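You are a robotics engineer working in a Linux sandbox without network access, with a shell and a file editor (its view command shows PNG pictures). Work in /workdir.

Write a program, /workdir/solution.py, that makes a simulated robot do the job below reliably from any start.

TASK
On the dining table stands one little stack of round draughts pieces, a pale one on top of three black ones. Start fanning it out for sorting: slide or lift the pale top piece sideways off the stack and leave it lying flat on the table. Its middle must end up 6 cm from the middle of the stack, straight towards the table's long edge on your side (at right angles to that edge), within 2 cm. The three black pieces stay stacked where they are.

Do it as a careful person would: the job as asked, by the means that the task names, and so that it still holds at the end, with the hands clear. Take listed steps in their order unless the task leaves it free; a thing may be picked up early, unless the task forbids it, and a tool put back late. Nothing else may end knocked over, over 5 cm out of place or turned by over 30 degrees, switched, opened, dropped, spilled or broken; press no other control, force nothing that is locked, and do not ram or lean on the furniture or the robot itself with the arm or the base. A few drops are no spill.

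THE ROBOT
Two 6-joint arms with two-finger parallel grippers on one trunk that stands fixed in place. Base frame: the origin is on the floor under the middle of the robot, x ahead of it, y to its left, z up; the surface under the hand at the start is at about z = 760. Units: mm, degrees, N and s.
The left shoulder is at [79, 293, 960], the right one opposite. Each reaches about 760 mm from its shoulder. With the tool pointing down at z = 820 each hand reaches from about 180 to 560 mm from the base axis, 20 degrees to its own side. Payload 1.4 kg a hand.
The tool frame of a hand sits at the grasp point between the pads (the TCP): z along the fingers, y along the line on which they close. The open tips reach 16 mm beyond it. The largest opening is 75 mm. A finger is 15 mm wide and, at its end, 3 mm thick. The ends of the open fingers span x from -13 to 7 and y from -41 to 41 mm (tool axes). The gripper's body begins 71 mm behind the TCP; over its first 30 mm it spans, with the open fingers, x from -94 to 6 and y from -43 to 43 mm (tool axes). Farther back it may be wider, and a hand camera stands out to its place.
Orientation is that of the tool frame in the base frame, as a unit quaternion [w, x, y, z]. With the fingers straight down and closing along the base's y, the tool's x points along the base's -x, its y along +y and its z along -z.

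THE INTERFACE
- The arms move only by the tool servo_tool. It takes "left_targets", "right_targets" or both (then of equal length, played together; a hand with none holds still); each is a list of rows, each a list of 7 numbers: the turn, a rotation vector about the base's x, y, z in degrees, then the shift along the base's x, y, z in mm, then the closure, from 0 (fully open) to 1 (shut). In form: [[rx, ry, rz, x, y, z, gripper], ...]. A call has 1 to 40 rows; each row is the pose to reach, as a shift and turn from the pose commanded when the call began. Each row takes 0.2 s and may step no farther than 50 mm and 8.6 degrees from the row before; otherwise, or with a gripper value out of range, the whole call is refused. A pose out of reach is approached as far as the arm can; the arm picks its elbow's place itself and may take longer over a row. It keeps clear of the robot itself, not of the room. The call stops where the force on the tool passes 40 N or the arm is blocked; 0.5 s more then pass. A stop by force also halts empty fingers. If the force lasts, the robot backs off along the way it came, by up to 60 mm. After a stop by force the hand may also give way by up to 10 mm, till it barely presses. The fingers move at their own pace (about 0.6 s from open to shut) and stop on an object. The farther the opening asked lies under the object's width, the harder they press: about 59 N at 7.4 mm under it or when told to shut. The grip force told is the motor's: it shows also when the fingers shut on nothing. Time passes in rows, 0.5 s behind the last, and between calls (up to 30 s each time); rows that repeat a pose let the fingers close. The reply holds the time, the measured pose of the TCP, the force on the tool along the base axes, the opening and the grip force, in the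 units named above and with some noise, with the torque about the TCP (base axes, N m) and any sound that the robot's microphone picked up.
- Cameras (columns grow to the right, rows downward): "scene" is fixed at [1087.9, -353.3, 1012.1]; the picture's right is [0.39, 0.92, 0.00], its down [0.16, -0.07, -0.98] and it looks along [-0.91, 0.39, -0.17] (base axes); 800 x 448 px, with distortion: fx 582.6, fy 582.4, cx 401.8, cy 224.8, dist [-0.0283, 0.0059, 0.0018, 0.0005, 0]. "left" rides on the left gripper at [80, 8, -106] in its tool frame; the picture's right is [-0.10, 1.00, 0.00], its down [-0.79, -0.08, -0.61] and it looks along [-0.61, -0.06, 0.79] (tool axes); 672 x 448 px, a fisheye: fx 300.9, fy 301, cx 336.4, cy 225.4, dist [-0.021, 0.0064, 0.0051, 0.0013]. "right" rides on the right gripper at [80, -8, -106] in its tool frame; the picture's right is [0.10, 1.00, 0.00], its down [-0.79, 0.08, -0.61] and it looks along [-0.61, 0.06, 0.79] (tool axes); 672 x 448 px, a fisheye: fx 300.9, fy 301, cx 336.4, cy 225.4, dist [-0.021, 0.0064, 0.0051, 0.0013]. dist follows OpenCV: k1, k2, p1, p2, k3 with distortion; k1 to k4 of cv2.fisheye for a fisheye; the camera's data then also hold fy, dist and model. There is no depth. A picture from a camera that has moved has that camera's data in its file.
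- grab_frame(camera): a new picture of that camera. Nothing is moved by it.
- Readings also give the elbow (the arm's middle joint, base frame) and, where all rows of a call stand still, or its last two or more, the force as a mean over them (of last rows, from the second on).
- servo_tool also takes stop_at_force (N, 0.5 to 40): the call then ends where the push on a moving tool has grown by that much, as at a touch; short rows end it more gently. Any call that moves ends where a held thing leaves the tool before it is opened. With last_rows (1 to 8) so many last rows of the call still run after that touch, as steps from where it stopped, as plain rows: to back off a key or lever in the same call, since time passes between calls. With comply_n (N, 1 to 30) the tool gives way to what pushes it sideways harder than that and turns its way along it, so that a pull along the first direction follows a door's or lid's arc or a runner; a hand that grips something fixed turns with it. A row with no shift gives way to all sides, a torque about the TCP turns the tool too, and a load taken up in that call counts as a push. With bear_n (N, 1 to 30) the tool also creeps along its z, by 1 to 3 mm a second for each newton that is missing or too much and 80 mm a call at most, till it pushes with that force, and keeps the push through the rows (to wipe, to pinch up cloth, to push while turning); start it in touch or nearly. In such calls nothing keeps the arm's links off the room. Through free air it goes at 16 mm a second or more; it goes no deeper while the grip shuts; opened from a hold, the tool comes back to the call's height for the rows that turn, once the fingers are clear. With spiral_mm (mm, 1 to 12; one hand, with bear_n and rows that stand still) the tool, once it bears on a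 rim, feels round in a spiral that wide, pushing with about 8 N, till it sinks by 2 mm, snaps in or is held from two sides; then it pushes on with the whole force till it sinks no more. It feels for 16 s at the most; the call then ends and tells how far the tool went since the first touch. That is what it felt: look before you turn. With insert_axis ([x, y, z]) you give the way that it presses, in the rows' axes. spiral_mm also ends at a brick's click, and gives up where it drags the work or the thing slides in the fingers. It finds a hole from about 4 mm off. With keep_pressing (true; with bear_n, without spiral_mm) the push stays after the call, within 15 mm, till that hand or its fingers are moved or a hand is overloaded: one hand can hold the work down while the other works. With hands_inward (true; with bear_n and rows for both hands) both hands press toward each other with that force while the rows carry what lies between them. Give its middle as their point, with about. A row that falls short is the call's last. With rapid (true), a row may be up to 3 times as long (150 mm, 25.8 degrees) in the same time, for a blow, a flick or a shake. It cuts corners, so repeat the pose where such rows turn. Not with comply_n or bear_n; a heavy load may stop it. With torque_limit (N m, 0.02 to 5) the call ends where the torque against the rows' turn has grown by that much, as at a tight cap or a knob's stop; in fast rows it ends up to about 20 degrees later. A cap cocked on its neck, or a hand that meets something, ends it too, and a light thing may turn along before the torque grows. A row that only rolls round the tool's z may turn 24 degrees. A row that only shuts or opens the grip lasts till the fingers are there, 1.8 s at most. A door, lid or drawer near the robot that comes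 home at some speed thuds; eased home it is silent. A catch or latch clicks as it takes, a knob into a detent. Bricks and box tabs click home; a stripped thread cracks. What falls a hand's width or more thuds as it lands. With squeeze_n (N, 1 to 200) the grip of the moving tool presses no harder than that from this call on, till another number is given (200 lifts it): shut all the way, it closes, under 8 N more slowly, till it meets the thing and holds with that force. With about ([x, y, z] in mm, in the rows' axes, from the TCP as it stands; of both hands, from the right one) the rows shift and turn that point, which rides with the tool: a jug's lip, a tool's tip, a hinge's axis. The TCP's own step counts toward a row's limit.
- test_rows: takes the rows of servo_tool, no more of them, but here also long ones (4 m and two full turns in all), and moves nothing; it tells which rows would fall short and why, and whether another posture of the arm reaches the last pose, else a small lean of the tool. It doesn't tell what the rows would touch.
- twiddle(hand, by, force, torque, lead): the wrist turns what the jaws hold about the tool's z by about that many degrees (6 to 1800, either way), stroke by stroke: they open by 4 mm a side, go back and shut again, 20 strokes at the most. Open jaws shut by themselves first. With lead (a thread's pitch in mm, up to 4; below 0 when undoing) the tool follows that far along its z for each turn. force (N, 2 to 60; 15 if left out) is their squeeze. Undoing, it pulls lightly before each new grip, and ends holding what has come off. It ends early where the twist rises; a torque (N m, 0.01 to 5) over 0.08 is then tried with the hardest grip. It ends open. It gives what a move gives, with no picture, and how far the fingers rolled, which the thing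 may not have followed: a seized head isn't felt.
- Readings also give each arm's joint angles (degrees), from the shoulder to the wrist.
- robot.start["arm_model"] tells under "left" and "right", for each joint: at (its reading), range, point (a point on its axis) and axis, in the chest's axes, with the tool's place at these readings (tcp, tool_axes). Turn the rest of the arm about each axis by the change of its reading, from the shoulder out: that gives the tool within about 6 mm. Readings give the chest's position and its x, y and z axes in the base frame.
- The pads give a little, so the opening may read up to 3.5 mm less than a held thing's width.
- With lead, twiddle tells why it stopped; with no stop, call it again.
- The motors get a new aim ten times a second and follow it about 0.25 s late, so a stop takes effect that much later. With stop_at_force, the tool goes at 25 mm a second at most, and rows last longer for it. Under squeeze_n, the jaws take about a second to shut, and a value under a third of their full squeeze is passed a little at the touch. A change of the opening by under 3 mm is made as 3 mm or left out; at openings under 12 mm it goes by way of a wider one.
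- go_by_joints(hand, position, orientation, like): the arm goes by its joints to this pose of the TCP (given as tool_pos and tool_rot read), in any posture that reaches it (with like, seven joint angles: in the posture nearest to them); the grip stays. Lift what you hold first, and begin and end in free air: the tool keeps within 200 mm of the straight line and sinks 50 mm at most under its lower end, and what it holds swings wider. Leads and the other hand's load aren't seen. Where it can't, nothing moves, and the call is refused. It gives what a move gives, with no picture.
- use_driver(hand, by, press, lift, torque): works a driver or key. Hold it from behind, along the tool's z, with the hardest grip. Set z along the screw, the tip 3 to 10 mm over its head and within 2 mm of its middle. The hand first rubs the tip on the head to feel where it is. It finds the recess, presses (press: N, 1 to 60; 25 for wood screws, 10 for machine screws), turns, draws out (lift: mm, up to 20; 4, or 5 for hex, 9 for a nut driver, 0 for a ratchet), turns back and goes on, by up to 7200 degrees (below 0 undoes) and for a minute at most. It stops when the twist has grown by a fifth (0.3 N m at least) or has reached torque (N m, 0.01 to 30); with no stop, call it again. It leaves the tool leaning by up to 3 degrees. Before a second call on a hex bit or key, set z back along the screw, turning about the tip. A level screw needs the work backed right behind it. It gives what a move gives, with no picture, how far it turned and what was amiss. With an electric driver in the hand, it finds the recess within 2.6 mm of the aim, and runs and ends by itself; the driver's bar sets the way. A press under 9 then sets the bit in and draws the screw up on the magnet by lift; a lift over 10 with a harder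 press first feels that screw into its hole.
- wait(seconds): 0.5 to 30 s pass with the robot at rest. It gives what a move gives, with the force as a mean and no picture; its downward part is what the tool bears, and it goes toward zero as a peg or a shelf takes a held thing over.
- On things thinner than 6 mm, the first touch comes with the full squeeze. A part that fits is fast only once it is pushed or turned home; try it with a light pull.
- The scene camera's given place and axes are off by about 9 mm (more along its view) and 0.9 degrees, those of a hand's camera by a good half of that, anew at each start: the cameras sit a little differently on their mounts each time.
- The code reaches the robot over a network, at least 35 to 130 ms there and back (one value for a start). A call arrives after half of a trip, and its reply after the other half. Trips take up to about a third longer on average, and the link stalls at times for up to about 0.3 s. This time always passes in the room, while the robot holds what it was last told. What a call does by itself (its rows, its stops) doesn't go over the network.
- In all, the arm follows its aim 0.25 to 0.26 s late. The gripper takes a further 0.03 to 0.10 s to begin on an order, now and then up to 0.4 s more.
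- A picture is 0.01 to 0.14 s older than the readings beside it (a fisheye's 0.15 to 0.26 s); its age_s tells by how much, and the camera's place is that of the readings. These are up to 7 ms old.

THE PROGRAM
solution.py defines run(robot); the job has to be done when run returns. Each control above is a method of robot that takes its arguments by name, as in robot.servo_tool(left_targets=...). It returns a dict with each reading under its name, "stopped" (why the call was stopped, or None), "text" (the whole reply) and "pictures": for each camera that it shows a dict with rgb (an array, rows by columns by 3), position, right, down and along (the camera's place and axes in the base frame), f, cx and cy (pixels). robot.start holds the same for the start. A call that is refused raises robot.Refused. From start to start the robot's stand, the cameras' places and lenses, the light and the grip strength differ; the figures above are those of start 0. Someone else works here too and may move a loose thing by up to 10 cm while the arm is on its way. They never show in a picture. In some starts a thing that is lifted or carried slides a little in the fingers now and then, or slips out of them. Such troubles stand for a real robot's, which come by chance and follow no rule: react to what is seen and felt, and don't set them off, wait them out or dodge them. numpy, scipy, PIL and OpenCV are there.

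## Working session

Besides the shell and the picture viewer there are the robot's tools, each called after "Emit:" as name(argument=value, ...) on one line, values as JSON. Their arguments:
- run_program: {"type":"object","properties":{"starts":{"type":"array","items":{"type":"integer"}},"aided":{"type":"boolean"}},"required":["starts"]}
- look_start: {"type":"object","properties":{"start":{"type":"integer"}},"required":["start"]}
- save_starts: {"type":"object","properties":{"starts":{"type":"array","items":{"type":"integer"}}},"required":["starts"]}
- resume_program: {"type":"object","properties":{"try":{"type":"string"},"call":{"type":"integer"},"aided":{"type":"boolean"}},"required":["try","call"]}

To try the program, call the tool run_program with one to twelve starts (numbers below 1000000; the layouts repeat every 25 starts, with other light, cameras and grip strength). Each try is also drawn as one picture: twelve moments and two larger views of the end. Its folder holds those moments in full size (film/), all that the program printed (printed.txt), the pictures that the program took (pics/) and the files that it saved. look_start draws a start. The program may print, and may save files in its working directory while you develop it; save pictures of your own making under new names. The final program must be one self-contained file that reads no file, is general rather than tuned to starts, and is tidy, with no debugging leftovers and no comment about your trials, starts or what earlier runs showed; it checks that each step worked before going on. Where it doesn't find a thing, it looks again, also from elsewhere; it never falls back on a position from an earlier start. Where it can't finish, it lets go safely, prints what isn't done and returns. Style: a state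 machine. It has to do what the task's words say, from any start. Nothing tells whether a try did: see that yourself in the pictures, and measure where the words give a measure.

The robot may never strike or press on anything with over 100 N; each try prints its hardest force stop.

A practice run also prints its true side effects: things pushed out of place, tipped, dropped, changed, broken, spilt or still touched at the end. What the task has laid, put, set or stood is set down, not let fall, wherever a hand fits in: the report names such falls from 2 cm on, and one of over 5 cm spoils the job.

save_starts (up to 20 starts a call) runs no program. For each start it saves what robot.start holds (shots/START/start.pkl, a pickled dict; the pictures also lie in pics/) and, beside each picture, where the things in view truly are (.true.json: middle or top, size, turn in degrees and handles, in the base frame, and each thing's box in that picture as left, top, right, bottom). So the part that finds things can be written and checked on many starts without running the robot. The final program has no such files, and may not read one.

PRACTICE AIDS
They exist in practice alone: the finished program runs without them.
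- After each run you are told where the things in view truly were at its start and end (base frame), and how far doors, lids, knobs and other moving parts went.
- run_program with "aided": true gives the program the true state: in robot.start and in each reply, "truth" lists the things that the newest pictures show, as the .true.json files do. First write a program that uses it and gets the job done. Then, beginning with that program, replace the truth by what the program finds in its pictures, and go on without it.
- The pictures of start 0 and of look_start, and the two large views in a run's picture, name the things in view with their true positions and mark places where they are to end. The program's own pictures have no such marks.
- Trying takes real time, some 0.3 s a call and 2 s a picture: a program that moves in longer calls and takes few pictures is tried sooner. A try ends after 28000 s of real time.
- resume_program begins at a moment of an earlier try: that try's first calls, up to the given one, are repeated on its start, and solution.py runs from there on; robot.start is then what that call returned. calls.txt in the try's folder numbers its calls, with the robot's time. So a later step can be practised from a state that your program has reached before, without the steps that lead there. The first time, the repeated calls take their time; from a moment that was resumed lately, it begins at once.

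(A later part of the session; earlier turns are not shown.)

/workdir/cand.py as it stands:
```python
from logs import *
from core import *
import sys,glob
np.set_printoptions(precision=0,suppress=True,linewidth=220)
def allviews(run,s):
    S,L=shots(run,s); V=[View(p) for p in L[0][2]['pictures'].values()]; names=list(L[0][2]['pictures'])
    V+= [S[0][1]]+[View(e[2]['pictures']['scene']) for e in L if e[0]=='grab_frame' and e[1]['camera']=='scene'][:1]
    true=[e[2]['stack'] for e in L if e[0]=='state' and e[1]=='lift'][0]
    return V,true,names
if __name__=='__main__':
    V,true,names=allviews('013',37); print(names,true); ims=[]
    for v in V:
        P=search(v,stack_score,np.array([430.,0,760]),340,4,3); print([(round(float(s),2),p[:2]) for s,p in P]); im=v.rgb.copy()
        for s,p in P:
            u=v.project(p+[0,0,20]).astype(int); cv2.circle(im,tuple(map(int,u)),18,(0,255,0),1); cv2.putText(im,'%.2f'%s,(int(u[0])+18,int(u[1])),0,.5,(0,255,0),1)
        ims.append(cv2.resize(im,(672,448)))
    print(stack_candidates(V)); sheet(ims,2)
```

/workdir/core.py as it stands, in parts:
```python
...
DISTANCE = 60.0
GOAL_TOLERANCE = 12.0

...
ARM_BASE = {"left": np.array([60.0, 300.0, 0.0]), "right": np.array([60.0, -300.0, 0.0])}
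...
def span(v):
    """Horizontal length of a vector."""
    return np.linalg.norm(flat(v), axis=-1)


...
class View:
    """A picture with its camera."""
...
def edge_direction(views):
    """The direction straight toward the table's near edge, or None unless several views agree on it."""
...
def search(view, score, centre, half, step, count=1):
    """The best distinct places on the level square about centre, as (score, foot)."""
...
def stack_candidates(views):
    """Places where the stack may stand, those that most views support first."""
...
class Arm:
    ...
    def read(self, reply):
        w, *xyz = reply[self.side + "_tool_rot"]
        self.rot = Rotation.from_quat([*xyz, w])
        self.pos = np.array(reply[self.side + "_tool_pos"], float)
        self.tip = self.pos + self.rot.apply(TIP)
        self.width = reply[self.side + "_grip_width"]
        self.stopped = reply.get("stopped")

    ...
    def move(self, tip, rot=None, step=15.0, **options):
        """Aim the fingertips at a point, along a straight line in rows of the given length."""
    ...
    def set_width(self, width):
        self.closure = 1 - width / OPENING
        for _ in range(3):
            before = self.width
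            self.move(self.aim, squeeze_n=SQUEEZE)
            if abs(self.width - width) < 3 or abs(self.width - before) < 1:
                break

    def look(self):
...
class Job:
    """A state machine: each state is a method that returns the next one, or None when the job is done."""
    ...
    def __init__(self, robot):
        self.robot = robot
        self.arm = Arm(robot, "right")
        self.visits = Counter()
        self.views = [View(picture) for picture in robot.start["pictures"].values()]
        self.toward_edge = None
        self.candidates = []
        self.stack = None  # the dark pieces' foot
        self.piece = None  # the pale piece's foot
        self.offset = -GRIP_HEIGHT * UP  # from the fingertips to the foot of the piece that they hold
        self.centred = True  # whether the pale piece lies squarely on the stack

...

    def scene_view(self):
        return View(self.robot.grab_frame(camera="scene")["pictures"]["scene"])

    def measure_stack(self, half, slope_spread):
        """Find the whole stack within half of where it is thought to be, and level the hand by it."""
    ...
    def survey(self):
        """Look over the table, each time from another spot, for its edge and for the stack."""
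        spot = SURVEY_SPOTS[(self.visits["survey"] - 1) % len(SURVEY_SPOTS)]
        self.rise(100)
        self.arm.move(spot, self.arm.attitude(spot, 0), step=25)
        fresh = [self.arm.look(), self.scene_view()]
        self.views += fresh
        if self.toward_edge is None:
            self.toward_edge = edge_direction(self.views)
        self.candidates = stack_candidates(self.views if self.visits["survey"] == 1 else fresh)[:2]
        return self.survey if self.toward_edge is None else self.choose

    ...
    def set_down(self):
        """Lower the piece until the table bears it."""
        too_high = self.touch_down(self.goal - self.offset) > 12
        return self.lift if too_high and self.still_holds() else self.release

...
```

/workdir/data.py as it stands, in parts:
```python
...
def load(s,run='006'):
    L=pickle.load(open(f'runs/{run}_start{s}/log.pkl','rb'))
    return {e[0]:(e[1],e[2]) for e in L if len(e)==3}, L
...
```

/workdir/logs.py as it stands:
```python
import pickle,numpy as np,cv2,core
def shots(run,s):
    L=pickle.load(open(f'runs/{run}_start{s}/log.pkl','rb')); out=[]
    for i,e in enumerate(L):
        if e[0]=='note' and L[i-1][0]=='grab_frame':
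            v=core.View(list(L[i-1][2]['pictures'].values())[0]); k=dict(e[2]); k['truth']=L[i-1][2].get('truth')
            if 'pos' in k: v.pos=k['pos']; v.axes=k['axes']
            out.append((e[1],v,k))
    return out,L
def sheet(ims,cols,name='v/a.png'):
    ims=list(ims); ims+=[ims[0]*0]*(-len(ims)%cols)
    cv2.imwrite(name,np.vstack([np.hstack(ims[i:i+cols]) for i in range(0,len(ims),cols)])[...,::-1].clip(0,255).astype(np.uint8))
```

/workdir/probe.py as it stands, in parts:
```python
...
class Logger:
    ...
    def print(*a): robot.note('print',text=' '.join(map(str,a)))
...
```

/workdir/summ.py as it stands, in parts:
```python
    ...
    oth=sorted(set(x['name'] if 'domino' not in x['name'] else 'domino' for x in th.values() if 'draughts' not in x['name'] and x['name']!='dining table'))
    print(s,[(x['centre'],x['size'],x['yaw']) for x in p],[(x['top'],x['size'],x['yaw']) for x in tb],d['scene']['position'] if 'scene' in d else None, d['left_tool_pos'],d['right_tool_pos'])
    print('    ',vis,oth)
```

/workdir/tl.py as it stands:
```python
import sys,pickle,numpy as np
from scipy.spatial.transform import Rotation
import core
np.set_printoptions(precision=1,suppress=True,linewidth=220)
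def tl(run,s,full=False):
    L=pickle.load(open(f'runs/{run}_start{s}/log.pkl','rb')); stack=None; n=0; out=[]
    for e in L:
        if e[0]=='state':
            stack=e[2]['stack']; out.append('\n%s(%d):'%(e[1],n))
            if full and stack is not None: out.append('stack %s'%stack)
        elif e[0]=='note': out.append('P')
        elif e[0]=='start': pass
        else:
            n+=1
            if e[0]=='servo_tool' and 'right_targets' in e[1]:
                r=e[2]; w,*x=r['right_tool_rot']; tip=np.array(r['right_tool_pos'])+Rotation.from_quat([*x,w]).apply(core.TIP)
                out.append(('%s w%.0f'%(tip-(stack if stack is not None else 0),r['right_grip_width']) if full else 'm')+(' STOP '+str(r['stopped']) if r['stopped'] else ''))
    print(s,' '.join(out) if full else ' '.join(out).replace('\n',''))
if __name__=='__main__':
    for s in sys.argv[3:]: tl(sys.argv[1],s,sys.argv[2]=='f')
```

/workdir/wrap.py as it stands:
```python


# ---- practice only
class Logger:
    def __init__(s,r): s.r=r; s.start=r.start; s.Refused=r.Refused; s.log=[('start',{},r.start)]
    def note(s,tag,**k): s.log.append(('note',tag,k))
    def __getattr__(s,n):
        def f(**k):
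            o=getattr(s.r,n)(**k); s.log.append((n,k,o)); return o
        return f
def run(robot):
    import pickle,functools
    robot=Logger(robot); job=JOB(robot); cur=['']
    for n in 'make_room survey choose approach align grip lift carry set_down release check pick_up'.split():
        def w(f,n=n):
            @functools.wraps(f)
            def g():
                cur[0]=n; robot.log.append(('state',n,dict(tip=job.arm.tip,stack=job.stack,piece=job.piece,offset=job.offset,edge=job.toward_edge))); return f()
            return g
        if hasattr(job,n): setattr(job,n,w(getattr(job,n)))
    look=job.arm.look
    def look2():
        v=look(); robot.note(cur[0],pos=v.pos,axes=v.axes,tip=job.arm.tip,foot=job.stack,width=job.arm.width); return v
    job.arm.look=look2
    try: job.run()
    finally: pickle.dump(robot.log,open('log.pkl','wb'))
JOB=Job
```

View /workdir/v/a.png

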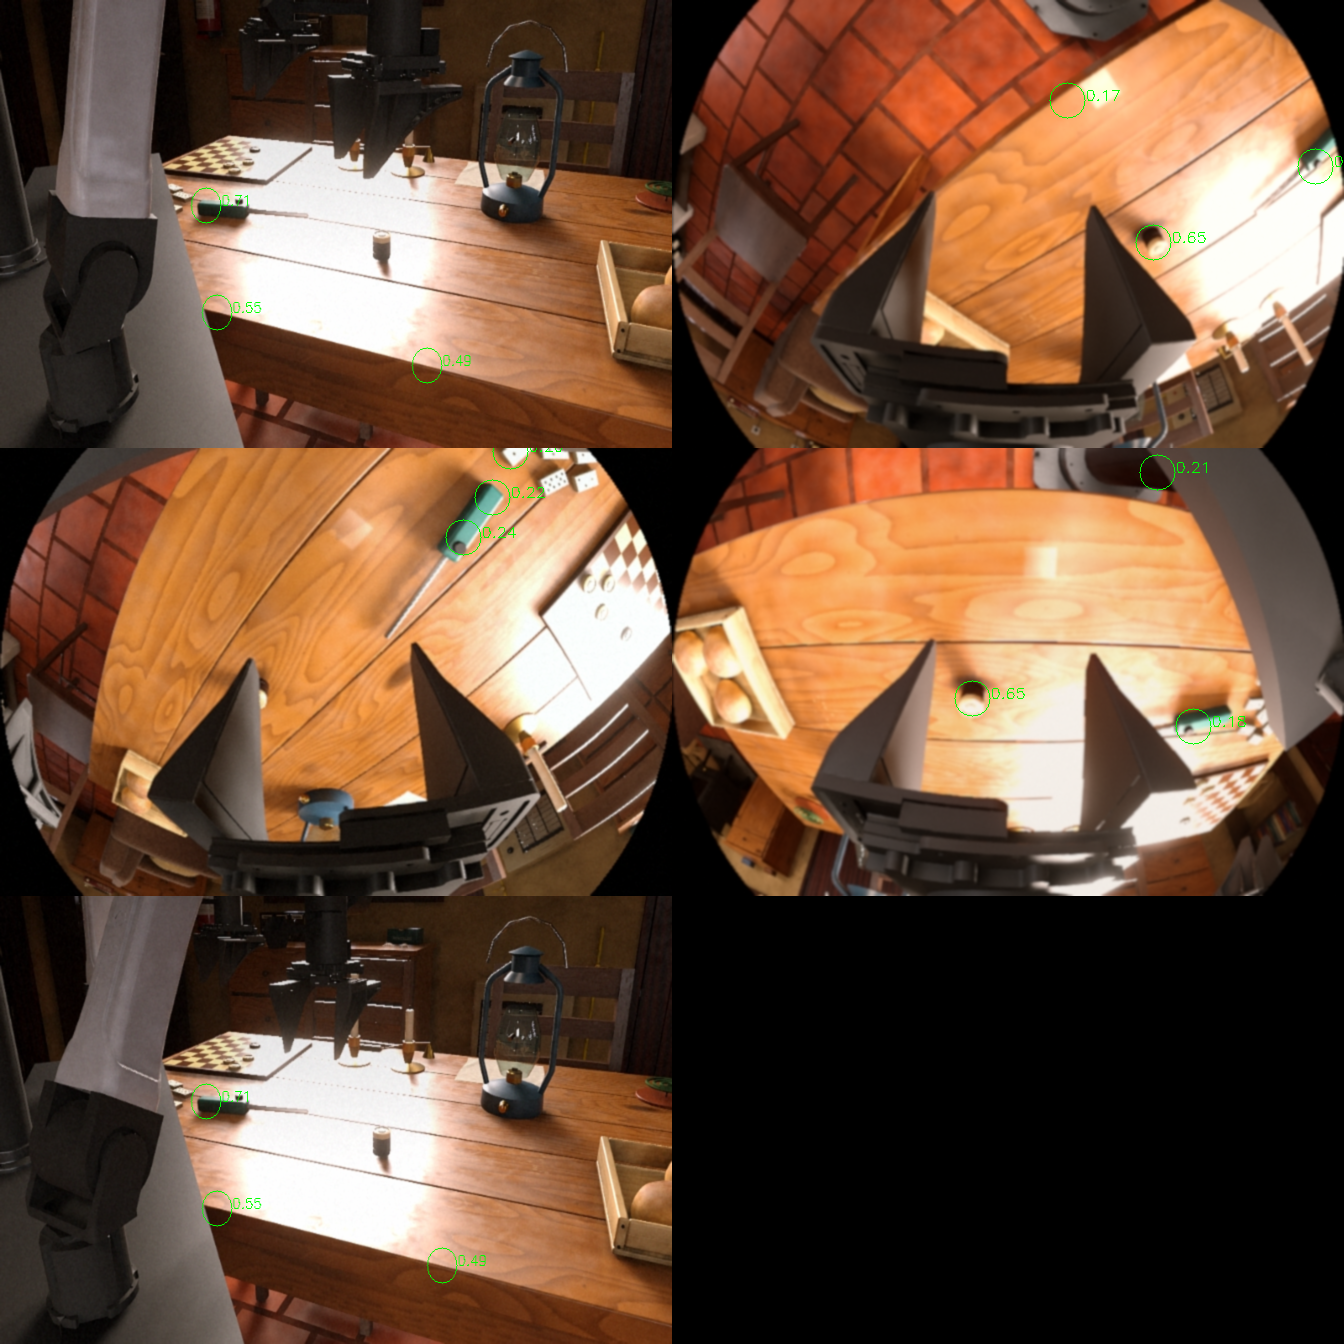

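```bash
cd /workdir && cat > cand2.py <<'E'
from cand import *
np.set_printoptions(precision=2)
for d in sorted(glob.glob('runs/01[0-3]_start*')):
    run,s=d[5:].split('_start'); V,true,names=allviews(run,s); V=V[1:]
    sc=[];fl=[]
    for v in V:
        P=[(a,p) for a,p in search(v,stack_score,np.array([430.,0,760]),340,4,3) if 250<span(p-ARM_BASE['right'])<700]
        sc.append(max([a for a,p in P if span(p-true)<50],default=0)); fl.append(max([a for a,p in P if span(p-true)>=50],default=0))
    C=stack_candidates(V); e=edge_direction(V)
    print(run,s,np.array(sc),np.array(fl),[int(span(c-true)) for c in C[:2]],None if e is None else round(np.degrees(np.arctan2(-e[1],-e[0]))-45,1))
E
python cand2.py
```

```text
010 0 [0.63 0.   0.6  1.01] [0.35 0.24 0.28 0.46] [16, 400] 0.3
010 1 [0.96 0.26 0.84 0.79] [0.15 0.   0.18 0.31] [17, 415] 0.9
010 2 [0.78 0.   0.67 0.63] [0.28 0.13 0.2  0.25] [2, 252] -0.6
010 9 [0.   0.53 0.55 0.69] [0.24 0.38 0.2  0.  ] [12, 339] -2.8
011 14 [0.   0.39 0.49 0.66] [0.   0.13 0.21 0.  ] [21] -1.4
011 15 [0.   0.12 0.51 0.69] [0.22 0.1  0.24 0.38] [12, 334] -2.4
011 16 [0.   0.53 0.47 0.62] [0.25 0.52 0.2  0.5 ] [45, 272] 0.2
011 17 [0.66 0.   0.53 0.83] [0.4  0.17 0.26 0.43] [20, 231] -1.0
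011 18 [0.67 0.49 0.58 0.99] [0.   0.32 0.23 0.14] [27, 289] -1.5
011 19 [0.   0.   0.48 0.9 ] [0.26 0.35 0.19 0.27] [15, 474] -0.5
011 20 [0.74 0.   0.58 0.57] [0.31 0.3  0.14 0.41] [15, 308] 0.2
011 21 [0.   0.37 0.66 0.81] [0.32 0.2  0.25 0.38] [23, 347] -1.2
011 22 [0.   0.11 0.6  0.66] [0.   0.34 0.2  0.4 ] [19, 362] -1.9
011 23 [0.99 0.   0.61 0.95] [0.26 0.3  0.18 0.16] [13, 264] 0.7
011 24 [0.   0.   0.66 0.88] [0.19 0.19 0.23 0.13] [28] -0.7
011 25 [0.27 0.   0.6  0.67] [0.25 0.66 0.15 0.28] [38, 308] 0.9
012 0 [0.63 0.   0.6  1.01] [0.35 0.24 0.28 0.46] [17, 402] 0.3
012 1 [0.96 0.26 0.84 0.8 ] [0.15 0.   0.2  0.3 ] [17, 416] 0.9
012 2 [0.78 0.   0.67 0.63] [0.28 0.13 0.2  0.25] [2, 252] -0.6
012 3 [0.   0.58 0.61 0.82] [0.26 0.23 0.16 0.43] [13, 390] 0.8
012 4 [0.69 0.35 0.64 0.69] [0.14 0.32 0.25 0.26] [13, 339] 2.9
012 5 [0.9  0.27 0.67 0.92] [0.   0.35 0.24 0.25] [8, 413] -1.3
012 6 [0.   0.   0.64 0.48] [0.36 0.16 0.17 0.22] [28, 249] 0.6
012 7 [0.56 0.57 0.49 0.6 ] [0.43 0.35 0.17 0.  ] [27, 463] 0.3
013 26 [0.77 0.31 0.62 0.62] [0.25 0.35 0.16 0.22] [27, 333] -0.6
013 27 [0.39 0.   0.57 0.56] [0.   0.22 0.19 0.27] [2, 423] -1.1
013 28 [0.67 0.21 0.63 0.49] [0.22 0.22 0.14 0.14] [11] 1.5
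013 29 [0.7  0.53 0.54 0.7 ] [0.4  0.34 0.21 0.  ] [37, 540] 3.1
013 30 [0.   0.2  0.45 0.48] [0.2  0.24 0.27 0.32] [11, 328] -0.0
013 31 [0.   0.   0.62 0.66] [0.2  0.14 0.13 0.29] [17, 377] 0.5
013 32 [0.   0.35 0.65 0.73] [0.29 0.37 0.18 0.46] [4, 349] 0.4
013 33 [0.   0.58 0.62 0.86] [0.24 0.   0.31 0.  ] [22, 350] -0.8
013 34 [0.   0.5  0.61 0.47] [0.26 0.27 0.12 0.4 ] [14, 381] -3.1
013 35 [0.   0.41 0.57 0.68] [0.2  0.31 0.19 0.45] [2, 327] -1.1
013 36 [0.74 0.   0.64 0.89] [0.21 0.38 0.   0.2 ] [25, 298] 1.2
013 37 [0.65 0.   0.65 0.  ] [0.17 0.24 0.21 0.71] [16, 393] -1.1
```

```bash
cd /workdir && python - <<'E'
s=open('core.py').read()
def rep(old,new):
    global s
    assert s.count(old)==1,(s.count(old),old)
    s=s.replace(old,new)
rep('''        self.views = [View(picture) for picture in robot.start["pictures"].values()]
''','''        self.hand_views = [View(robot.start["pictures"][side]) for side in ("left", "right")]
''')
rep('''        fresh = [self.arm.look(), self.scene_view()]
        self.views += fresh
        if self.toward_edge is None:
            self.toward_edge = edge_direction(self.views)
        self.candidates = stack_candidates(self.views if self.visits["survey"] == 1 else fresh)[:2]
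''','''        self.hand_views.append(self.arm.look())
        views = [*self.hand_views, View(self.robot.grab_frame(camera="scene")["pictures"]["scene"])]
        if self.toward_edge is None:
            self.toward_edge = edge_direction(views)
        self.candidates = stack_candidates(views if self.visits["survey"] == 1 else views[-2:])[:2]
''')
rep('''    def scene_view(self):
        return View(self.robot.grab_frame(camera="scene")["pictures"]["scene"])

''','')
rep("GOAL_TOLERANCE = 12.0","GOAL_TOLERANCE = 13.0")
open('core.py','w').write(s)
import pickle
T={i:[*(d:=pickle.load(open(f'shots/{i}/start.pkl','rb')))['left_tool_pos'],*d['right_tool_pos']] for i in range(40)}
open('ids.py','w').write('\nIDS=%r\n'%{k:[round(float(x),1) for x in v] for k,v in T.items()}+'''
def start_id(robot):
    p=np.r_[robot.start['left_tool_pos'],robot.start['right_tool_pos']]
    return min(IDS,key=lambda k:np.linalg.norm(p-IDS[k]))
''')
E
cat > inject.py <<'E'

class Tester(Job):
    def __init__(s,robot):
        Job.__init__(s,robot); s.mode=MODES[start_id(robot)]; s.done=False; print('MODE',s.mode); s.n=0
        if s.mode[0]=='lean': s.arm.lean_for=lambda p: s.mode[1]
    def measure_stack(s,half,spread):
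        r=Job.measure_stack(s,half,spread); s.n+=1
        if s.mode[0]=='moved' and s.n==s.mode[1]:
            s.stack=s.stack+s.mode[2]; s.piece=s.piece+s.mode[2]
        return r
    def carry(s):
        arm=s.arm
        if s.done or s.mode[0] not in('drop','put'): return Job.carry(s)
        s.done=True
        if s.mode[0]=='drop':
            arm.move(arm.aim+s.toward_edge*s.mode[1],step=7)
            print('DROP at',(arm.tip+s.offset-s.stack).round(1)); arm.set_width(42); arm.stopped='drop'
            return s.release
        _,ang,dist=s.mode; e=s.toward_edge
        s.toward_edge=Rotation.from_euler('z',ang,degrees=True).apply(e)*dist/60
        Job.carry(s); Job.set_down(s); s.toward_edge=e
        return s.release
JOB=Tester
E
cat > modes.py <<'E'
MODES={0:('lean',39),1:('lean',45),2:('moved',2,[60,-70,0]),3:('moved',3,[-80,50,0]),4:('drop',5),5:('drop',9),6:('put',75,56),7:('put',-90,56),8:('put',180,50),9:('put',0,36)}
E
cat core.py wrap.py ids.py inject.py modes.py > solution.py; python -c "import solution"
```

```text
(no output)
```

Emit:
run_program(starts=[0,1,2,3,4,5,6,7,8,9])

```text
start 0: the program ran to its end; ended at 51 s after 37 calls; force stops 0; side effects: none; picture: runs/014_start0/film.png
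truly, at the start (base frame, mm): pale draughts piece middle [495.0, 14.0, 791.0], turned -135.0 degrees; dining table top [453.0, -42.0, 760.0], turned -135.0 degrees; dark draughts piece middle [495.0, 14.0, 782.0], turned -135.0 degrees; lighter trigger middle [303.0, 286.0, 789.0], slid to -0.0 (shut 0.0, open 4.0); long gas lighter middle [326.0, 270.0, 772.0], turned -35.0 degrees; dark draughts piece middle [495.0, 14.0, 773.0], turned -135.0 degrees; dark draughts piece middle [495.0, 14.0, 764.0], turned -135.0 degrees; three-two domino middle [136.0, 316.0, 764.0], turned -120.0 degrees; double-one domino middle [171.0, 378.0, 764.0], turned 134.0 degrees; five-one domino middle [116.0, 353.0, 764.0], turned -134.0 degrees; double-five domino middle [204.0, 440.0, 764.0], turned 121.0 degrees; double-blank domino middle [56.0, 286.0, 764.0], turned -11.0 degrees; two-blank domino middle [61.0, 322.0, 764.0], turned 169.0 degrees; three-one domino middle [159.0, 438.0, 764.0], turned 102.0 degrees; double-three domino middle [123.0, 411.0, 764.0], turned -85.0 degrees; six-blank domino middle [63.0, 364.0, 764.0], turned -178.0 degrees
truly, at the end (base frame, mm): pale draughts piece middle [455.0, -24.0, 764.0], turned -135.0 degrees; dining table top [453.0, -42.0, 760.0], turned -135.0 degrees; dark draughts piece middle [495.0, 14.0, 782.0], turned -135.0 degrees; dark draughts piece middle [495.0, 14.0, 773.0], turned -135.0 degrees; dark draughts piece middle [495.0, 14.0, 764.0], turned -135.0 degrees; lighter trigger middle [303.0, 286.0, 789.0], slid to -0.0 (shut 0.0, open 4.0); long gas lighter middle [326.0, 270.0, 772.0], turned -35.0 degrees; double-five domino middle [204.0, 440.0, 764.0], turned 121.0 degrees; double-one domino middle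 [171.0, 378.0, 764.0], turned 134.0 degrees; three-one domino middle [159.0, 438.0, 764.0], turned 102.0 degrees; pale draughts piece middle [345.0, 536.0, 776.0], turned 139.0 degrees; two-one domino middle [189.0, 504.0, 764.0], turned 116.0 degrees; three-two domino middle [136.0, 316.0, 764.0], turned -120.0 degrees; double-three domino middle [123.0, 411.0, 764.0], turned -85.0 degrees; five-one domino middle [116.0, 353.0, 764.0], turned -134.0 degrees; one-blank domino middle [150.0, 502.0, 764.0], turned 107.0 degrees
truly, parts that move: lighter trigger slides from 0 (shut) to 4 (open) mm: -0 at the start, -0 to -0 on the way, -0 at the end
MODE ('lean', 39)
Done: the pale piece lies flat, 55 mm from the stack and 5 mm from its goal.

start 1: the program ran to its end; ended at 65 s after 49 calls; force stops 0; side effects: none; picture: runs/014_start1/film.png
truly, at the start (base frame, mm): pale draughts piece middle [424.0, 85.0, 791.0], turned -135.0 degrees; dining table top [382.0, 28.0, 760.0], turned -135.0 degrees; dark draughts piece middle [424.0, 85.0, 782.0], turned -135.0 degrees; dark draughts piece middle [424.0, 85.0, 773.0], turned -135.0 degrees; dark draughts piece middle [424.0, 85.0, 764.0], turned -135.0 degrees; lighter trigger middle [233.0, 357.0, 789.0], slid to -0.0 (shut 0.0, open 4.0); long gas lighter middle [256.0, 341.0, 772.0], turned -35.0 degrees; bread roll middle [661.0, -272.0, 791.0]; three-two domino middle [65.0, 387.0, 764.0], turned -120.0 degrees; double-one domino middle [100.0, 449.0, 764.0], turned 134.0 degrees; bread tray middle [742.0, -276.0, 782.0], turned -45.0 degrees; lantern wick knob middle [712.0, 108.0, 782.0], turned to 0.0 degrees (shut 0.0, open 120.0); double-five domino middle [133.0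, 510.0, 764.0], turned 121.0 degrees; bread roll middle [781.0, -237.0, 791.0]; storm lantern globe middle [770.0, 148.0, 881.0], slid to -0.0 (shut 0.0, open 40.0); three-one domino middle [88.0, 509.0, 764.0], turned 102.0 degrees
truly, at the end (base frame, mm): pale draughts piece middle [387.0, 46.0, 764.0], turned -135.0 degrees; dining table top [382.0, 28.0, 760.0], turned -135.0 degrees; dark draughts piece middle [424.0, 85.0, 782.0], turned -135.0 degrees; dark draughts piece middle [424.0, 85.0, 773.0], turned -135.0 degrees; dark draughts piece middle [424.0, 85.0, 764.0], turned -135.0 degrees; lighter trigger middle [233.0, 357.0, 789.0], slid to -0.0 (shut 0.0, open 4.0); long gas lighter middle [256.0, 341.0, 772.0], turned -35.0 degrees; double-one domino middle [100.0, 449.0, 764.0], turned 134.0 degrees; double-five domino middle [133.0, 510.0, 764.0], turned 121.0 degrees; pale draughts piece middle [275.0, 607.0, 776.0], turned 139.0 degrees; three-two domino middle [65.0, 387.0, 764.0], turned -120.0 degrees; three-one domino middle [88.0, 509.0, 764.0], turned 102.0 degrees; two-one domino middle [118.0, 574.0, 764.0], turned 116.0 degrees; pale draughts piece middle [271.0, 659.0, 776.0], turned -146.0 degrees; pale draughts piece middle [324.0, 663.0, 776.0], turned 162.0 degrees; one-blank domino middle [79.0, 573.0, 764.0], turned 107.0 degrees
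truly, parts that move: lighter trigger slides from 0 (shut) to 4 (open) mm: -0 at the start, -0 to -0 on the way, -0 at the end; lantern wick knob turns from 0 (shut) to 120 (open) degrees: 0 at the start, 0 to 0 on the way, 0 at the end; storm lantern globe slides from 0 (shut) to 40 (open) mm: -0 at the start, -0 to -0 on the way, -0 at the end
MODE ('lean', 45)
Done: the pale piece lies flat, 53 mm from the stack and 7 mm from its goal.

start 2: the program ran to its end; ended at 61 s after 44 calls; force stops 0; side effects: none; picture: runs/014_start2/film.png
truly, at the start (base frame, mm): pale draughts piece middle [460.0, 49.0, 791.0], turned -135.0 degrees; dining table top [417.0, -7.0, 760.0], turned -135.0 degrees; dark draughts piece middle [460.0, 49.0, 782.0], turned -135.0 degrees; lighter trigger middle [268.0, 321.0, 789.0], slid to -0.0 (shut 0.0, open 4.0); long gas lighter middle [291.0, 305.0, 772.0], turned -35.0 degrees; dark draughts piece middle [460.0, 49.0, 773.0], turned -135.0 degrees; dark draughts piece middle [460.0, 49.0, 764.0], turned -135.0 degrees; double-one domino middle [136.0, 413.0, 764.0], turned 134.0 degrees; bread roll middle [696.0, -308.0, 791.0]; double-five domino middle [168.0, 475.0, 764.0], turned 121.0 degrees; three-one domino middle [124.0, 474.0, 764.0], turned 102.0 degrees
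truly, at the end (base frame, mm): pale draughts piece middle [417.0, 10.0, 764.0], turned -135.0 degrees; dining table top [417.0, -7.0, 760.0], turned -135.0 degrees; dark draughts piece middle [459.0, 49.0, 782.0], turned -135.0 degrees; dark draughts piece middle [460.0, 49.0, 773.0], turned -135.0 degrees; dark draughts piece middle [460.0, 49.0, 764.0], turned -135.0 degrees; lighter trigger middle [268.0, 321.0, 789.0], slid to -0.0 (shut 0.0, open 4.0); long gas lighter middle [291.0, 305.0, 772.0], turned -35.0 degrees; double-five domino middle [168.0, 475.0, 764.0], turned 121.0 degrees; double-one domino middle [136.0, 413.0, 764.0], turned 134.0 degrees; pale draughts piece middle [310.0, 571.0, 776.0], turned 139.0 degrees; three-one domino middle [124.0, 474.0, 764.0], turned 102.0 degrees; two-one domino middle [154.0, 539.0, 764.0], turned 116.0 degrees; one-blank domino middle [115.0, 537.0, 764.0], turned 107.0 degrees; pale draughts piece middle [306.0, 624.0, 776.0], turned -146.0 degrees; pale draughts piece middle [359.0, 628.0, 776.0], turned 162.0 degrees; five-four domino middle [77.0, 512.0, 764.0], turned -80.0 degrees
truly, parts that move: lighter trigger slides from 0 (shut) to 4 (open) mm: -0 at the start, -0 to -0 on the way, -0 at the end; lantern wick knob turns from 0 (shut) to 120 (open) degrees: 0 at the start, 0 to 0 on the way, 0 at the end
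MODE ('moved', 2, [60, -70, 0])
Done: the pale piece lies flat, 58 mm from the stack and 3 mm from its goal.

start 3: the program ran to its end; ended at 68 s after 51 calls; force stops 0; side effects: none; picture: runs/014_start3/film.png
truly, at the start (base frame, mm): pale draughts piece middle [495.0, 14.0, 791.0], turned -135.0 degrees; dining table top [453.0, -42.0, 760.0], turned -135.0 degrees; dark draughts piece middle [495.0, 14.0, 782.0], turned -135.0 degrees; lighter trigger middle [303.0, 286.0, 789.0], slid to -0.0 (shut 0.0, open 4.0); dark draughts piece middle [495.0, 14.0, 773.0], turned -135.0 degrees; dark draughts piece middle [495.0, 14.0, 764.0], turned -135.0 degrees; long gas lighter middle [326.0, 270.0, 772.0], turned -35.0 degrees; three-two domino middle [136.0, 316.0, 764.0], turned -120.0 degrees; double-one domino middle [171.0, 378.0, 764.0], turned 134.0 degrees; double-blank domino middle [56.0, 286.0, 764.0], turned -11.0 degrees; five-one domino middle [116.0, 353.0, 764.0], turned -134.0 degrees; two-blank domino middle [61.0, 322.0, 764.0], turned 169.0 degrees; double-five domino middle [204.0, 440.0, 764.0], turned 121.0 degrees; six-blank domino middle [63.0, 364.0, 764.0], turned -178.0 degrees; double-three domino middle [123.0, 411.0, 764.0], turned -85.0 degrees; three-one domino middle [159.0, 438.0, 764.0], turned 102.0 degrees
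truly, at the end (base frame, mm): pale draughts piece middle [455.0, -27.0, 764.0], turned -136.0 degrees; dining table top [453.0, -42.0, 760.0], turned -135.0 degrees; dark draughts piece middle [495.0, 14.0, 782.0], turned -135.0 degrees; dark draughts piece middle [495.0, 14.0, 773.0], turned -135.0 degrees; dark draughts piece middle [495.0, 14.0, 764.0], turned -135.0 degrees; lighter trigger middle [303.0, 286.0, 789.0], slid to -0.0 (shut 0.0, open 4.0); long gas lighter middle [326.0, 270.0, 772.0], turned -35.0 degrees; double-five domino middle [204.0, 440.0, 764.0], turned 121.0 degrees; double-one domino middle [171.0, 378.0, 764.0], turned 134.0 degrees; three-one domino middle [159.0, 438.0, 764.0], turned 102.0 degrees; pale draughts piece middle [345.0, 536.0, 776.0], turned 139.0 degrees; two-one domino middle [189.0, 504.0, 764.0], turned 116.0 degrees; double-three domino middle [123.0, 411.0, 764.0], turned -85.0 degrees; three-two domino middle [136.0, 316.0, 764.0], turned -120.0 degrees; five-one domino middle [116.0, 353.0, 764.0], turned -134.0 degrees; one-blank domino middle [150.0, 502.0, 764.0], turned 107.0 degrees
truly, parts that move: lighter trigger slides from 0 (shut) to 4 (open) mm: -0 at the start, -0 to -0 on the way, -0 at the end
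MODE ('moved', 3, [-80, 50, 0])
Done: the pale piece lies flat, 56 mm from the stack and 4 mm from its goal.

start 4: the program ran to its end; ended at 82 s after 62 calls; force stops 0; side effects: none; picture: runs/014_start4/film.png
truly, at the start (base frame, mm): pale draughts piece middle [424.0, 85.0, 791.0], turned -135.0 degrees; dining table top [382.0, 28.0, 760.0], turned -135.0 degrees; dark draughts piece middle [424.0, 85.0, 782.0], turned -135.0 degrees; lighter trigger middle [233.0, 357.0, 789.0], slid to -0.0 (shut 0.0, open 4.0); dark draughts piece middle [424.0, 85.0, 773.0], turned -135.0 degrees; long gas lighter middle [256.0, 341.0, 772.0], turned -35.0 degrees; dark draughts piece middle [424.0, 85.0, 764.0], turned -135.0 degrees; tall candle middle [594.0, 566.0, 880.0], turned -135.0 degrees; double-one domino middle [100.0, 449.0, 764.0], turned 134.0 degrees; double-five domino middle [133.0, 510.0, 764.0], turned 121.0 degrees; short candle middle [700.0, 460.0, 845.0], turned -135.0 degrees; pale draughts piece middle [274.0, 607.0, 776.0], turned 139.0 degrees; lantern wick knob middle [712.0, 108.0, 782.0], turned to 0.0 degrees (shut 0.0, open 120.0); tall brass candlestick middle [594.0, 566.0, 791.0], turned -135.0 degrees; storm lantern globe middle [770.0, 148.0, 881.0], slid to -0.0 (shut 0.0, open 40.0); short brass candlestick middle [700.0, 460.0, 791.0], turned -135.0 degrees
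truly, at the end (base frame, mm): pale draughts piece middle [384.0, 41.0, 764.0], turned -135.0 degrees; dining table top [382.0, 28.0, 760.0], turned -135.0 degrees; dark draughts piece middle [424.0, 85.0, 782.0], turned -135.0 degrees; dark draughts piece middle [424.0, 85.0, 773.0], turned -135.0 degrees; dark draughts piece middle [424.0, 85.0, 764.0], turned -135.0 degrees; lighter trigger middle [233.0, 357.0, 789.0], slid to -0.0 (shut 0.0, open 4.0); long gas lighter middle [256.0, 341.0, 772.0], turned -35.0 degrees; double-one domino middle [100.0, 449.0, 764.0], turned 134.0 degrees; double-five domino middle [133.0, 510.0, 764.0], turned 121.0 degrees; pale draughts piece middle [274.0, 607.0, 776.0], turned 139.0 degrees; three-one domino middle [88.0, 509.0, 764.0], turned 102.0 degrees; two-one domino middle [118.0, 574.0, 764.0], turned 116.0 degrees; double-three domino middle [53.0, 482.0, 764.0], turned -85.0 degrees; pale draughts piece middle [271.0, 659.0, 776.0], turned -146.0 degrees; pale draughts piece middle [324.0, 663.0, 776.0], turned 162.0 degrees; one-blank domino middle [79.0, 573.0, 764.0], turned 107.0 degrees
truly, parts that move: lighter trigger slides from 0 (shut) to 4 (open) mm: -0 at the start, -0 to -0 on the way, -0 at the end; lantern wick knob turns from 0 (shut) to 120 (open) degrees: 0 at the start, 0 to 0 on the way, 0 at the end; storm lantern globe slides from 0 (shut) to 40 (open) mm: -0 at the start, -0 to -0 on the way, -0 at the end
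MODE ('drop', 5)
DROP at [-3.4 -3.6 37.6]
Done: the pale piece lies flat, 61 mm from the stack and 5 mm from its goal.

start 5: the program ran to its end; ended at 83 s after 57 calls; force stops 0; side effects: none; picture: runs/014_start5/film.png
truly, at the start (base frame, mm): pale draughts piece middle [460.0, 49.0, 791.0], turned -135.0 degrees; dining table top [417.0, -7.0, 760.0], turned -135.0 degrees; dark draughts piece middle [460.0, 49.0, 782.0], turned -135.0 degrees; dark draughts piece middle [460.0, 49.0, 773.0], turned -135.0 degrees; dark draughts piece middle [460.0, 49.0, 764.0], turned -135.0 degrees; lighter trigger middle [268.0, 321.0, 789.0], slid to -0.0 (shut 0.0, open 4.0); long gas lighter middle [291.0, 305.0, 772.0], turned -35.0 degrees; three-two domino middle [100.0, 351.0, 764.0], turned -120.0 degrees; bread roll middle [696.0, -308.0, 791.0]; double-one domino middle [136.0, 413.0, 764.0], turned 134.0 degrees; lantern wick knob middle [748.0, 72.0, 782.0], turned to 0.0 degrees (shut 0.0, open 120.0); five-one domino middle [81.0, 388.0, 764.0], turned -134.0 degrees; double-five domino middle [168.0, 475.0, 764.0], turned 121.0 degrees; storm lantern globe middle [806.0, 113.0, 881.0], slid to -0.0 (shut 0.0, open 40.0); storm lantern middle [806.0, 113.0, 924.0], turned -55.0 degrees; three-one domino middle [124.0, 474.0, 764.0], turned 102.0 degrees
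truly, at the end (base frame, mm): pale draughts piece middle [418.0, 11.0, 764.0], turned -135.0 degrees; dining table top [417.0, -7.0, 760.0], turned -135.0 degrees; dark draughts piece middle [459.0, 49.0, 782.0], turned -135.0 degrees; dark draughts piece middle [460.0, 49.0, 773.0], turned -135.0 degrees; dark draughts piece middle [460.0, 49.0, 764.0], turned -135.0 degrees; lighter trigger middle [268.0, 321.0, 789.0], slid to -0.0 (shut 0.0, open 4.0); long gas lighter middle [291.0, 305.0, 772.0], turned -35.0 degrees; double-five domino middle [168.0, 475.0, 764.0], turned 121.0 degrees; double-one domino middle [136.0, 413.0, 764.0], turned 134.0 degrees; pale draughts piece middle [310.0, 571.0, 776.0], turned 139.0 degrees; three-one domino middle [124.0, 474.0, 764.0], turned 102.0 degrees; three-two domino middle [100.0, 351.0, 764.0], turned -120.0 degrees; five-one domino middle [81.0, 388.0, 764.0], turned -134.0 degrees; two-one domino middle [154.0, 539.0, 764.0], turned 116.0 degrees; double-three domino middle [88.0, 446.0, 764.0], turned -85.0 degrees; one-blank domino middle [115.0, 537.0, 764.0], turned 107.0 degrees
truly, parts that move: lighter trigger slides from 0 (shut) to 4 (open) mm: -0 at the start, -0 to -0 on the way, -0 at the end; lantern wick knob turns from 0 (shut) to 120 (open) degrees: 0 at the start, 0 to 0 on the way, 0 at the end; storm lantern globe slides from 0 (shut) to 40 (open) mm: -0 at the start, -0 to -0 on the way, -0 at the end
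MODE ('drop', 9)
DROP at [-8.5 -7.3 35.5]
Done: the pale piece lies flat, 58 mm from the stack and 2 mm from its goal.

start 6: the program ran to its end; ended at 145 s after 111 calls; force stops 0; side effects: none; picture: runs/014_start6/film.png
truly, at the start (base frame, mm): pale draughts piece middle [495.0, 14.0, 791.0], turned -135.0 degrees; dining table top [453.0, -42.0, 760.0], turned -135.0 degrees; dark draughts piece middle [495.0, 14.0, 782.0], turned -135.0 degrees; lighter trigger middle [303.0, 286.0, 789.0], slid to -0.0 (shut 0.0, open 4.0); dark draughts piece middle [495.0, 14.0, 773.0], turned -135.0 degrees; dark draughts piece middle [495.0, 14.0, 764.0], turned -135.0 degrees; long gas lighter middle [326.0, 270.0, 772.0], turned -35.0 degrees; three-two domino middle [136.0, 316.0, 764.0], turned -120.0 degrees; double-one domino middle [171.0, 378.0, 764.0], turned 134.0 degrees; five-one domino middle [116.0, 353.0, 764.0], turned -134.0 degrees; double-five domino middle [204.0, 440.0, 764.0], turned 121.0 degrees; three-one domino middle [159.0, 438.0, 764.0], turned 102.0 degrees; double-three domino middle [123.0, 411.0, 764.0], turned -85.0 degrees; pale draughts piece middle [345.0, 536.0, 776.0], turned 139.0 degrees; lantern wick knob middle [783.0, 37.0, 782.0], turned to 0.0 degrees (shut 0.0, open 120.0); two-one domino middle [189.0, 504.0, 764.0], turned 116.0 degrees
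truly, at the end (base frame, mm): pale draughts piece middle [523.0, -31.0, 764.0], turned -140.0 degrees; dining table top [453.0, -42.0, 760.0], turned -135.0 degrees; dark draughts piece middle [495.0, 14.0, 782.0], turned -135.0 degrees; dark draughts piece middle [495.0, 14.0, 773.0], turned -135.0 degrees; dark draughts piece middle [495.0, 14.0, 764.0], turned -135.0 degrees; lighter trigger middle [303.0, 286.0, 789.0], slid to -0.0 (shut 0.0, open 4.0); long gas lighter middle [326.0, 270.0, 772.0], turned -35.0 degrees; double-five domino middle [204.0, 440.0, 764.0], turned 121.0 degrees; double-one domino middle [171.0, 378.0, 764.0], turned 134.0 degrees; three-one domino middle [159.0, 438.0, 764.0], turned 102.0 degrees; pale draughts piece middle [345.0, 536.0, 776.0], turned 139.0 degrees; two-one domino middle [189.0, 504.0, 764.0], turned 116.0 degrees; three-two domino middle [136.0, 316.0, 764.0], turned -120.0 degrees; double-three domino middle [123.0, 411.0, 764.0], turned -85.0 degrees; five-one domino middle [116.0, 353.0, 764.0], turned -134.0 degrees; one-blank domino middle [150.0, 502.0, 764.0], turned 107.0 degrees
truly, parts that move: lighter trigger slides from 0 (shut) to 4 (open) mm: -0 at the start, -0 to -0 on the way, -0 at the end; lantern wick knob turns from 0 (shut) to 120 (open) degrees: 0 at the start, 0 to 0 on the way, 0 at the end
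MODE ('put', 75, 56)
Not done: the pale piece isn't confirmed at its place beside an intact stack (the step 'check' kept failing).

start 7: the program ran to its end; ended at 116 s after 79 calls; force stops 0; side effects: none; picture: runs/014_start7/film.png
truly, at the start (base frame, mm): pale draughts piece middle [424.0, 85.0, 791.0], turned -135.0 degrees; dining table top [382.0, 28.0, 760.0], turned -135.0 degrees; dark draughts piece middle [424.0, 85.0, 782.0], turned -135.0 degrees; dark draughts piece middle [424.0, 85.0, 773.0], turned -135.0 degrees; dark draughts piece middle [424.0, 85.0, 764.0], turned -135.0 degrees; lighter trigger middle [233.0, 357.0, 789.0], slid to -0.0 (shut 0.0, open 4.0); long gas lighter middle [256.0, 341.0, 772.0], turned -35.0 degrees; double-one domino middle [100.0, 449.0, 764.0], turned 134.0 degrees; lantern wick knob middle [712.0, 108.0, 782.0], turned to 0.0 degrees (shut 0.0, open 120.0); bread roll middle [661.0, -272.0, 791.0]; double-five domino middle [133.0, 510.0, 764.0], turned 121.0 degrees; storm lantern globe middle [770.0, 148.0, 881.0], slid to -0.0 (shut 0.0, open 40.0); storm lantern middle [771.0, 148.0, 924.0], turned -55.0 degrees
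truly, at the end (base frame, mm): pale draughts piece middle [383.0, 43.0, 764.0], turned -135.0 degrees; dining table top [382.0, 28.0, 760.0], turned -135.0 degrees; dark draughts piece middle [424.0, 85.0, 782.0], turned -135.0 degrees; dark draughts piece middle [424.0, 85.0, 773.0], turned -135.0 degrees; dark draughts piece middle [424.0, 85.0, 764.0], turned -135.0 degrees; lighter trigger middle [233.0, 357.0, 789.0], slid to -0.0 (shut 0.0, open 4.0); long gas lighter middle [256.0, 341.0, 772.0], turned -35.0 degrees; double-one domino middle [100.0, 449.0, 764.0], turned 134.0 degrees; double-five domino middle [133.0, 510.0, 764.0], turned 121.0 degrees; pale draughts piece middle [275.0, 607.0, 776.0], turned 139.0 degrees; three-one domino middle [88.0, 509.0, 764.0], turned 102.0 degrees; two-one domino middle [118.0, 574.0, 764.0], turned 116.0 degrees; pale draughts piece middle [271.0, 659.0, 776.0], turned -146.0 degrees; pale draughts piece middle [324.0, 663.0, 776.0], turned 162.0 degrees; one-blank domino middle [79.0, 573.0, 764.0], turned 107.0 degrees; five-four domino middle [41.0, 547.0, 764.0], turned -80.0 degrees
truly, parts that move: lighter trigger slides from 0 (shut) to 4 (open) mm: -0 at the start, -0 to -0 on the way, -0 at the end; lantern wick knob turns from 0 (shut) to 120 (open) degrees: 0 at the start, 0 to 0 on the way, 0 at the end; storm lantern globe slides from 0 (shut) to 40 (open) mm: -0 at the start, -0 to -0 on the way, -0 at the end
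MODE ('put', -90, 56)
Done: the pale piece lies flat, 59 mm from the stack and 1 mm from its goal.

start 8: the program ran to its end; ended at 83 s after 59 calls; force stops 0; side effects: none; picture: runs/014_start8/film.png
truly, at the start (base frame, mm): pale draughts piece middle [460.0, 49.0, 791.0], turned -135.0 degrees; dining table top [417.0, -7.0, 760.0], turned -135.0 degrees; dark draughts piece middle [460.0, 49.0, 782.0], turned -135.0 degrees; lighter trigger middle [268.0, 321.0, 789.0], slid to -0.0 (shut 0.0, open 4.0); dark draughts piece middle [460.0, 49.0, 773.0], turned -135.0 degrees; dark draughts piece middle [460.0, 49.0, 764.0], turned -135.0 degrees; long gas lighter middle [291.0, 305.0, 772.0], turned -35.0 degrees; three-two domino middle [100.0, 351.0, 764.0], turned -120.0 degrees; double-one domino middle [136.0, 413.0, 764.0], turned 134.0 degrees; double-five domino middle [168.0, 475.0, 764.0], turned 121.0 degrees; double-three domino middle [88.0, 446.0, 764.0], turned -85.0 degrees; three-one domino middle [124.0, 474.0, 764.0], turned 102.0 degrees
truly, at the end (base frame, mm): pale draughts piece middle [496.0, 85.0, 764.0], turned -134.0 degrees; dining table top [417.0, -7.0, 760.0], turned -135.0 degrees; dark draughts piece middle [460.0, 49.0, 782.0], turned -135.0 degrees; dark draughts piece middle [460.0, 49.0, 773.0], turned -135.0 degrees; dark draughts piece middle [460.0, 49.0, 764.0], turned -135.0 degrees; lighter trigger middle [268.0, 321.0, 789.0], slid to -0.0 (shut 0.0, open 4.0); long gas lighter middle [291.0, 305.0, 772.0], turned -35.0 degrees; double-five domino middle [168.0, 475.0, 764.0], turned 121.0 degrees; double-one domino middle [136.0, 413.0, 764.0], turned 134.0 degrees;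 pale draughts piece middle [310.0, 571.0, 776.0], turned 139.0 degrees; three-one domino middle [124.0, 474.0, 764.0], turned 102.0 degrees; three-two domino middle [100.0, 351.0, 764.0], turned -120.0 degrees; two-one domino middle [154.0, 539.0, 764.0], turned 116.0 degrees; double-three domino middle [88.0, 446.0, 764.0], turned -85.0 degrees; lantern wick knob middle [748.0, 72.0, 782.0], turned to 0.0 degrees (shut 0.0, open 120.0); one-blank domino middle [115.0, 537.0, 764.0], turned 107.0 degrees
truly, parts that move: lighter trigger slides from 0 (shut) to 4 (open) mm: -0 at the start, -0 to -0 on the way, -0 at the end; lantern wick knob turns from 0 (shut) to 120 (open) degrees: 0 at the start, 0 to 0 on the way, 0 at the end
MODE ('put', 180, 50)
Not done: the pale piece isn't confirmed at its place beside an intact stack (the pale piece isn't to be seen lying flat).

start 9: the program ran to its end; ended at 99 s after 66 calls; force stops 0; side effects: none; picture: runs/014_start9/film.png
truly, at the start (base frame, mm): pale draughts piece middle [495.0, 14.0, 791.0], turned -135.0 degrees; dining table top [453.0, -42.0, 760.0], turned -135.0 degrees; dark draughts piece middle [495.0, 14.0, 782.0], turned -135.0 degrees; lighter trigger middle [303.0, 286.0, 789.0], slid to -0.0 (shut 0.0, open 4.0); dark draughts piece middle [495.0, 14.0, 773.0], turned -135.0 degrees; dark draughts piece middle [495.0, 14.0, 764.0], turned -135.0 degrees; long gas lighter middle [326.0, 270.0, 772.0], turned -35.0 degrees; three-two domino middle [136.0, 316.0, 764.0], turned -120.0 degrees; double-one domino middle [171.0, 378.0, 764.0], turned 134.0 degrees; five-one domino middle [116.0, 353.0, 764.0], turned -134.0 degrees; double-five domino middle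 [204.0, 440.0, 764.0], turned 121.0 degrees; double-three domino middle [123.0, 411.0, 764.0], turned -85.0 degrees; three-one domino middle [159.0, 438.0, 764.0], turned 102.0 degrees
truly, at the end (base frame, mm): pale draughts piece middle [452.0, -25.0, 764.0], turned -136.0 degrees; dining table top [453.0, -42.0, 760.0], turned -135.0 degrees; dark draughts piece middle [495.0, 14.0, 782.0], turned -134.0 degrees; dark draughts piece middle [495.0, 14.0, 773.0], turned -135.0 degrees; dark draughts piece middle [495.0, 14.0, 764.0], turned -135.0 degrees; lighter trigger middle [303.0, 286.0, 789.0], slid to -0.0 (shut 0.0, open 4.0); long gas lighter middle [326.0, 270.0, 772.0], turned -35.0 degrees; double-five domino middle [204.0, 440.0, 764.0], turned 121.0 degrees; double-one domino middle [171.0, 378.0, 764.0], turned 134.0 degrees; three-one domino middle [159.0, 438.0, 764.0], turned 102.0 degrees; pale draughts piece middle [345.0, 536.0, 776.0], turned 139.0 degrees; two-one domino middle [189.0, 504.0, 764.0], turned 116.0 degrees; three-two domino middle [136.0, 316.0, 764.0], turned -120.0 degrees; double-three domino middle [123.0, 411.0, 764.0], turned -85.0 degrees; five-one domino middle [116.0, 353.0, 764.0], turned -134.0 degrees; one-blank domino middle [150.0, 502.0, 764.0], turned 107.0 degrees
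truly, parts that move: lighter trigger slides from 0 (shut) to 4 (open) mm: -0 at the start, -0 to -0 on the way, -0 at the end
MODE ('put', 0, 36)
Done: the pale piece lies flat, 58 mm from the stack and 6 mm from its goal.
```

```bash
cd /workdir && python tl.py 014 f 6 | cut -c1-500 | sed -n '12,17p'; python tl.py 014 f 7 | cut -c1-700 | sed -n '12,27p'; cat > ev14.py <<'E'
from logs import *
from core import *
ims=[]
S,L=shots('014',6); V=[(t,v,k) for t,v,k in S if t in('check','pick_up')][:3]
S,L=shots('014',8); V+=[(t,v,k) for t,v,k in S if t in('check','pick_up')][:10]
for t,v,k in V:
    f=k['foot']; d=search(v,dark_score,f,20,1)[0]; g=f+([28,-45,0] if len(ims)<3 else [36,36,0]); p=search(v,piece_score,g,15,.5)[0]; print(t,'%.2f %.2f'%(d[0],p[0]),(d[1]-f).round(),(p[1]-f).round())
    im=cv2.resize(v.rgb[::-1,::-1],(336,224),interpolation=cv2.INTER_AREA); ims.append(im)
sheet(ims,4)
E
python ev14.py
```

```text
pick_up(36): stack [494.8  34.2 771.9] [ 27.4 -48.3  52.3] w75 P 
check(38): stack [494.8  34.2 771.9] [ 25.2 -49.5  57.1] w75 [ 25.3 -49.5  57.2] w75 [-33.9 -56.3  67.2] w75 P [-66.7 -37.2 106.6] w75 P 
pick_up(44): stack [494.8  34.2 771.9] [ 25.6 -48.7  51. ] w75 P 
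check(46): stack [494.8  34.2 771.9] [ 23.4 -50.2  53.2] w75 [ 23.4 -50.2  53.3] w75 [-33.4 -57.   67.1] w75 P [-66.2 -37.  108.8] w75 P 
pick_up(52): stack [494.8  34.2 771.9] [ 27.7 -48.5  52.1] w75 P 
check(54): stack [494.8  34.2 771.9] [ 26.  -49.5  57.7] w75 [ 26.1 -49.5  57.9] w75 [-33.7 -57.2  68.3] w75 P [-67.  -36.6 109.4] w75 P 
pick_up(48): stack [424.9  88.4 761.6] [-40.1  35.2  50.5] w75 P [-39.2  37.3  50.3] w51 [-38.4  37.7  29.6] w51 [-38.4  35.   19.3] w51 [-39.9  33.7  11.4] w51 [-38.8  35.4   7.9] w51 [-38.5  35.3   3.8] w51 [-38.1  35.7   1.9] w51 [-38.2  35.7   1.7] w51 [-38.3  35.8   1.5] w51 [-39.2  36.    3. ] w51 
grip(60): stack [424.9  88.4 761.6] [-37.   37.7   6. ] w31 [-37.   37.7   6. ] w31 
lift(62): stack [424.9  88.4 761.6] [-41.2  32.8  36.5] w31 [-40.8  33.   39.3] w31 
carry(64): stack [424.9  88.4 761.6] [-44.7 -42.5  41.6] w31 
set_down(65): stack [424.9  88.4 761.6] [-42.8 -41.7  16.2] w31 [-42.8 -43.2  12.2] w31 [-43.8 -44.    8.2] w31 [-43.7 -44.4   4.9] w31 [-42.5 -43.5   4.7] w31 [-42.5 -43.3   4.4] w31 
release(71): stack [424.9  88.4 761.6] [-42.7 -42.9   5. ] w31 [-42.6 -43.    5. ] w50 
check(73): stack [424.9  88.4 761.6] [-45.7 -45.6  52.8] w50 [-45.3 -45.5  53.8] w75 [-32.6 -53.3  77.3] w75 P [-67.1 -43.  114.1] w75 P
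check 0.86 0.86 [-4. -3.  0.] [ 26. -46.   0.]
check 0.85 0.89 [-7. -1.  0.] [ 22. -43.   0.]
pick_up 0.82 0.25 [ 2. -5.  0.] [ 28. -55.   0.]
check 0.78 0.42 [3. 2. 0.] [45. 42.  0.]
check 0.78 0.53 [2. 1. 0.] [41. 39.  0.]
check 0.64 0.47 [4. 2. 0.] [24. 23.  0.]
check 0.69 0.38 [2. 1. 0.] [44. 40.  0.]
check 0.61 0.25 [ -7. -10.   0.] [37. 50.  0.]
check 0.63 0.23 [ 0. 12.  0.] [38. 45.  0.]
check 0.76 0.67 [ 2. -5.  0.] [38. 32.  0.]
check 0.73 0.74 [ 6. -9.  0.] [43. 28.  0.]
check 0.83 0.39 [-1.  0.  0.] [42. 42.  0.]
check 0.40 0.25 [-18. -19.   0.] [51. 38.  0.]
```

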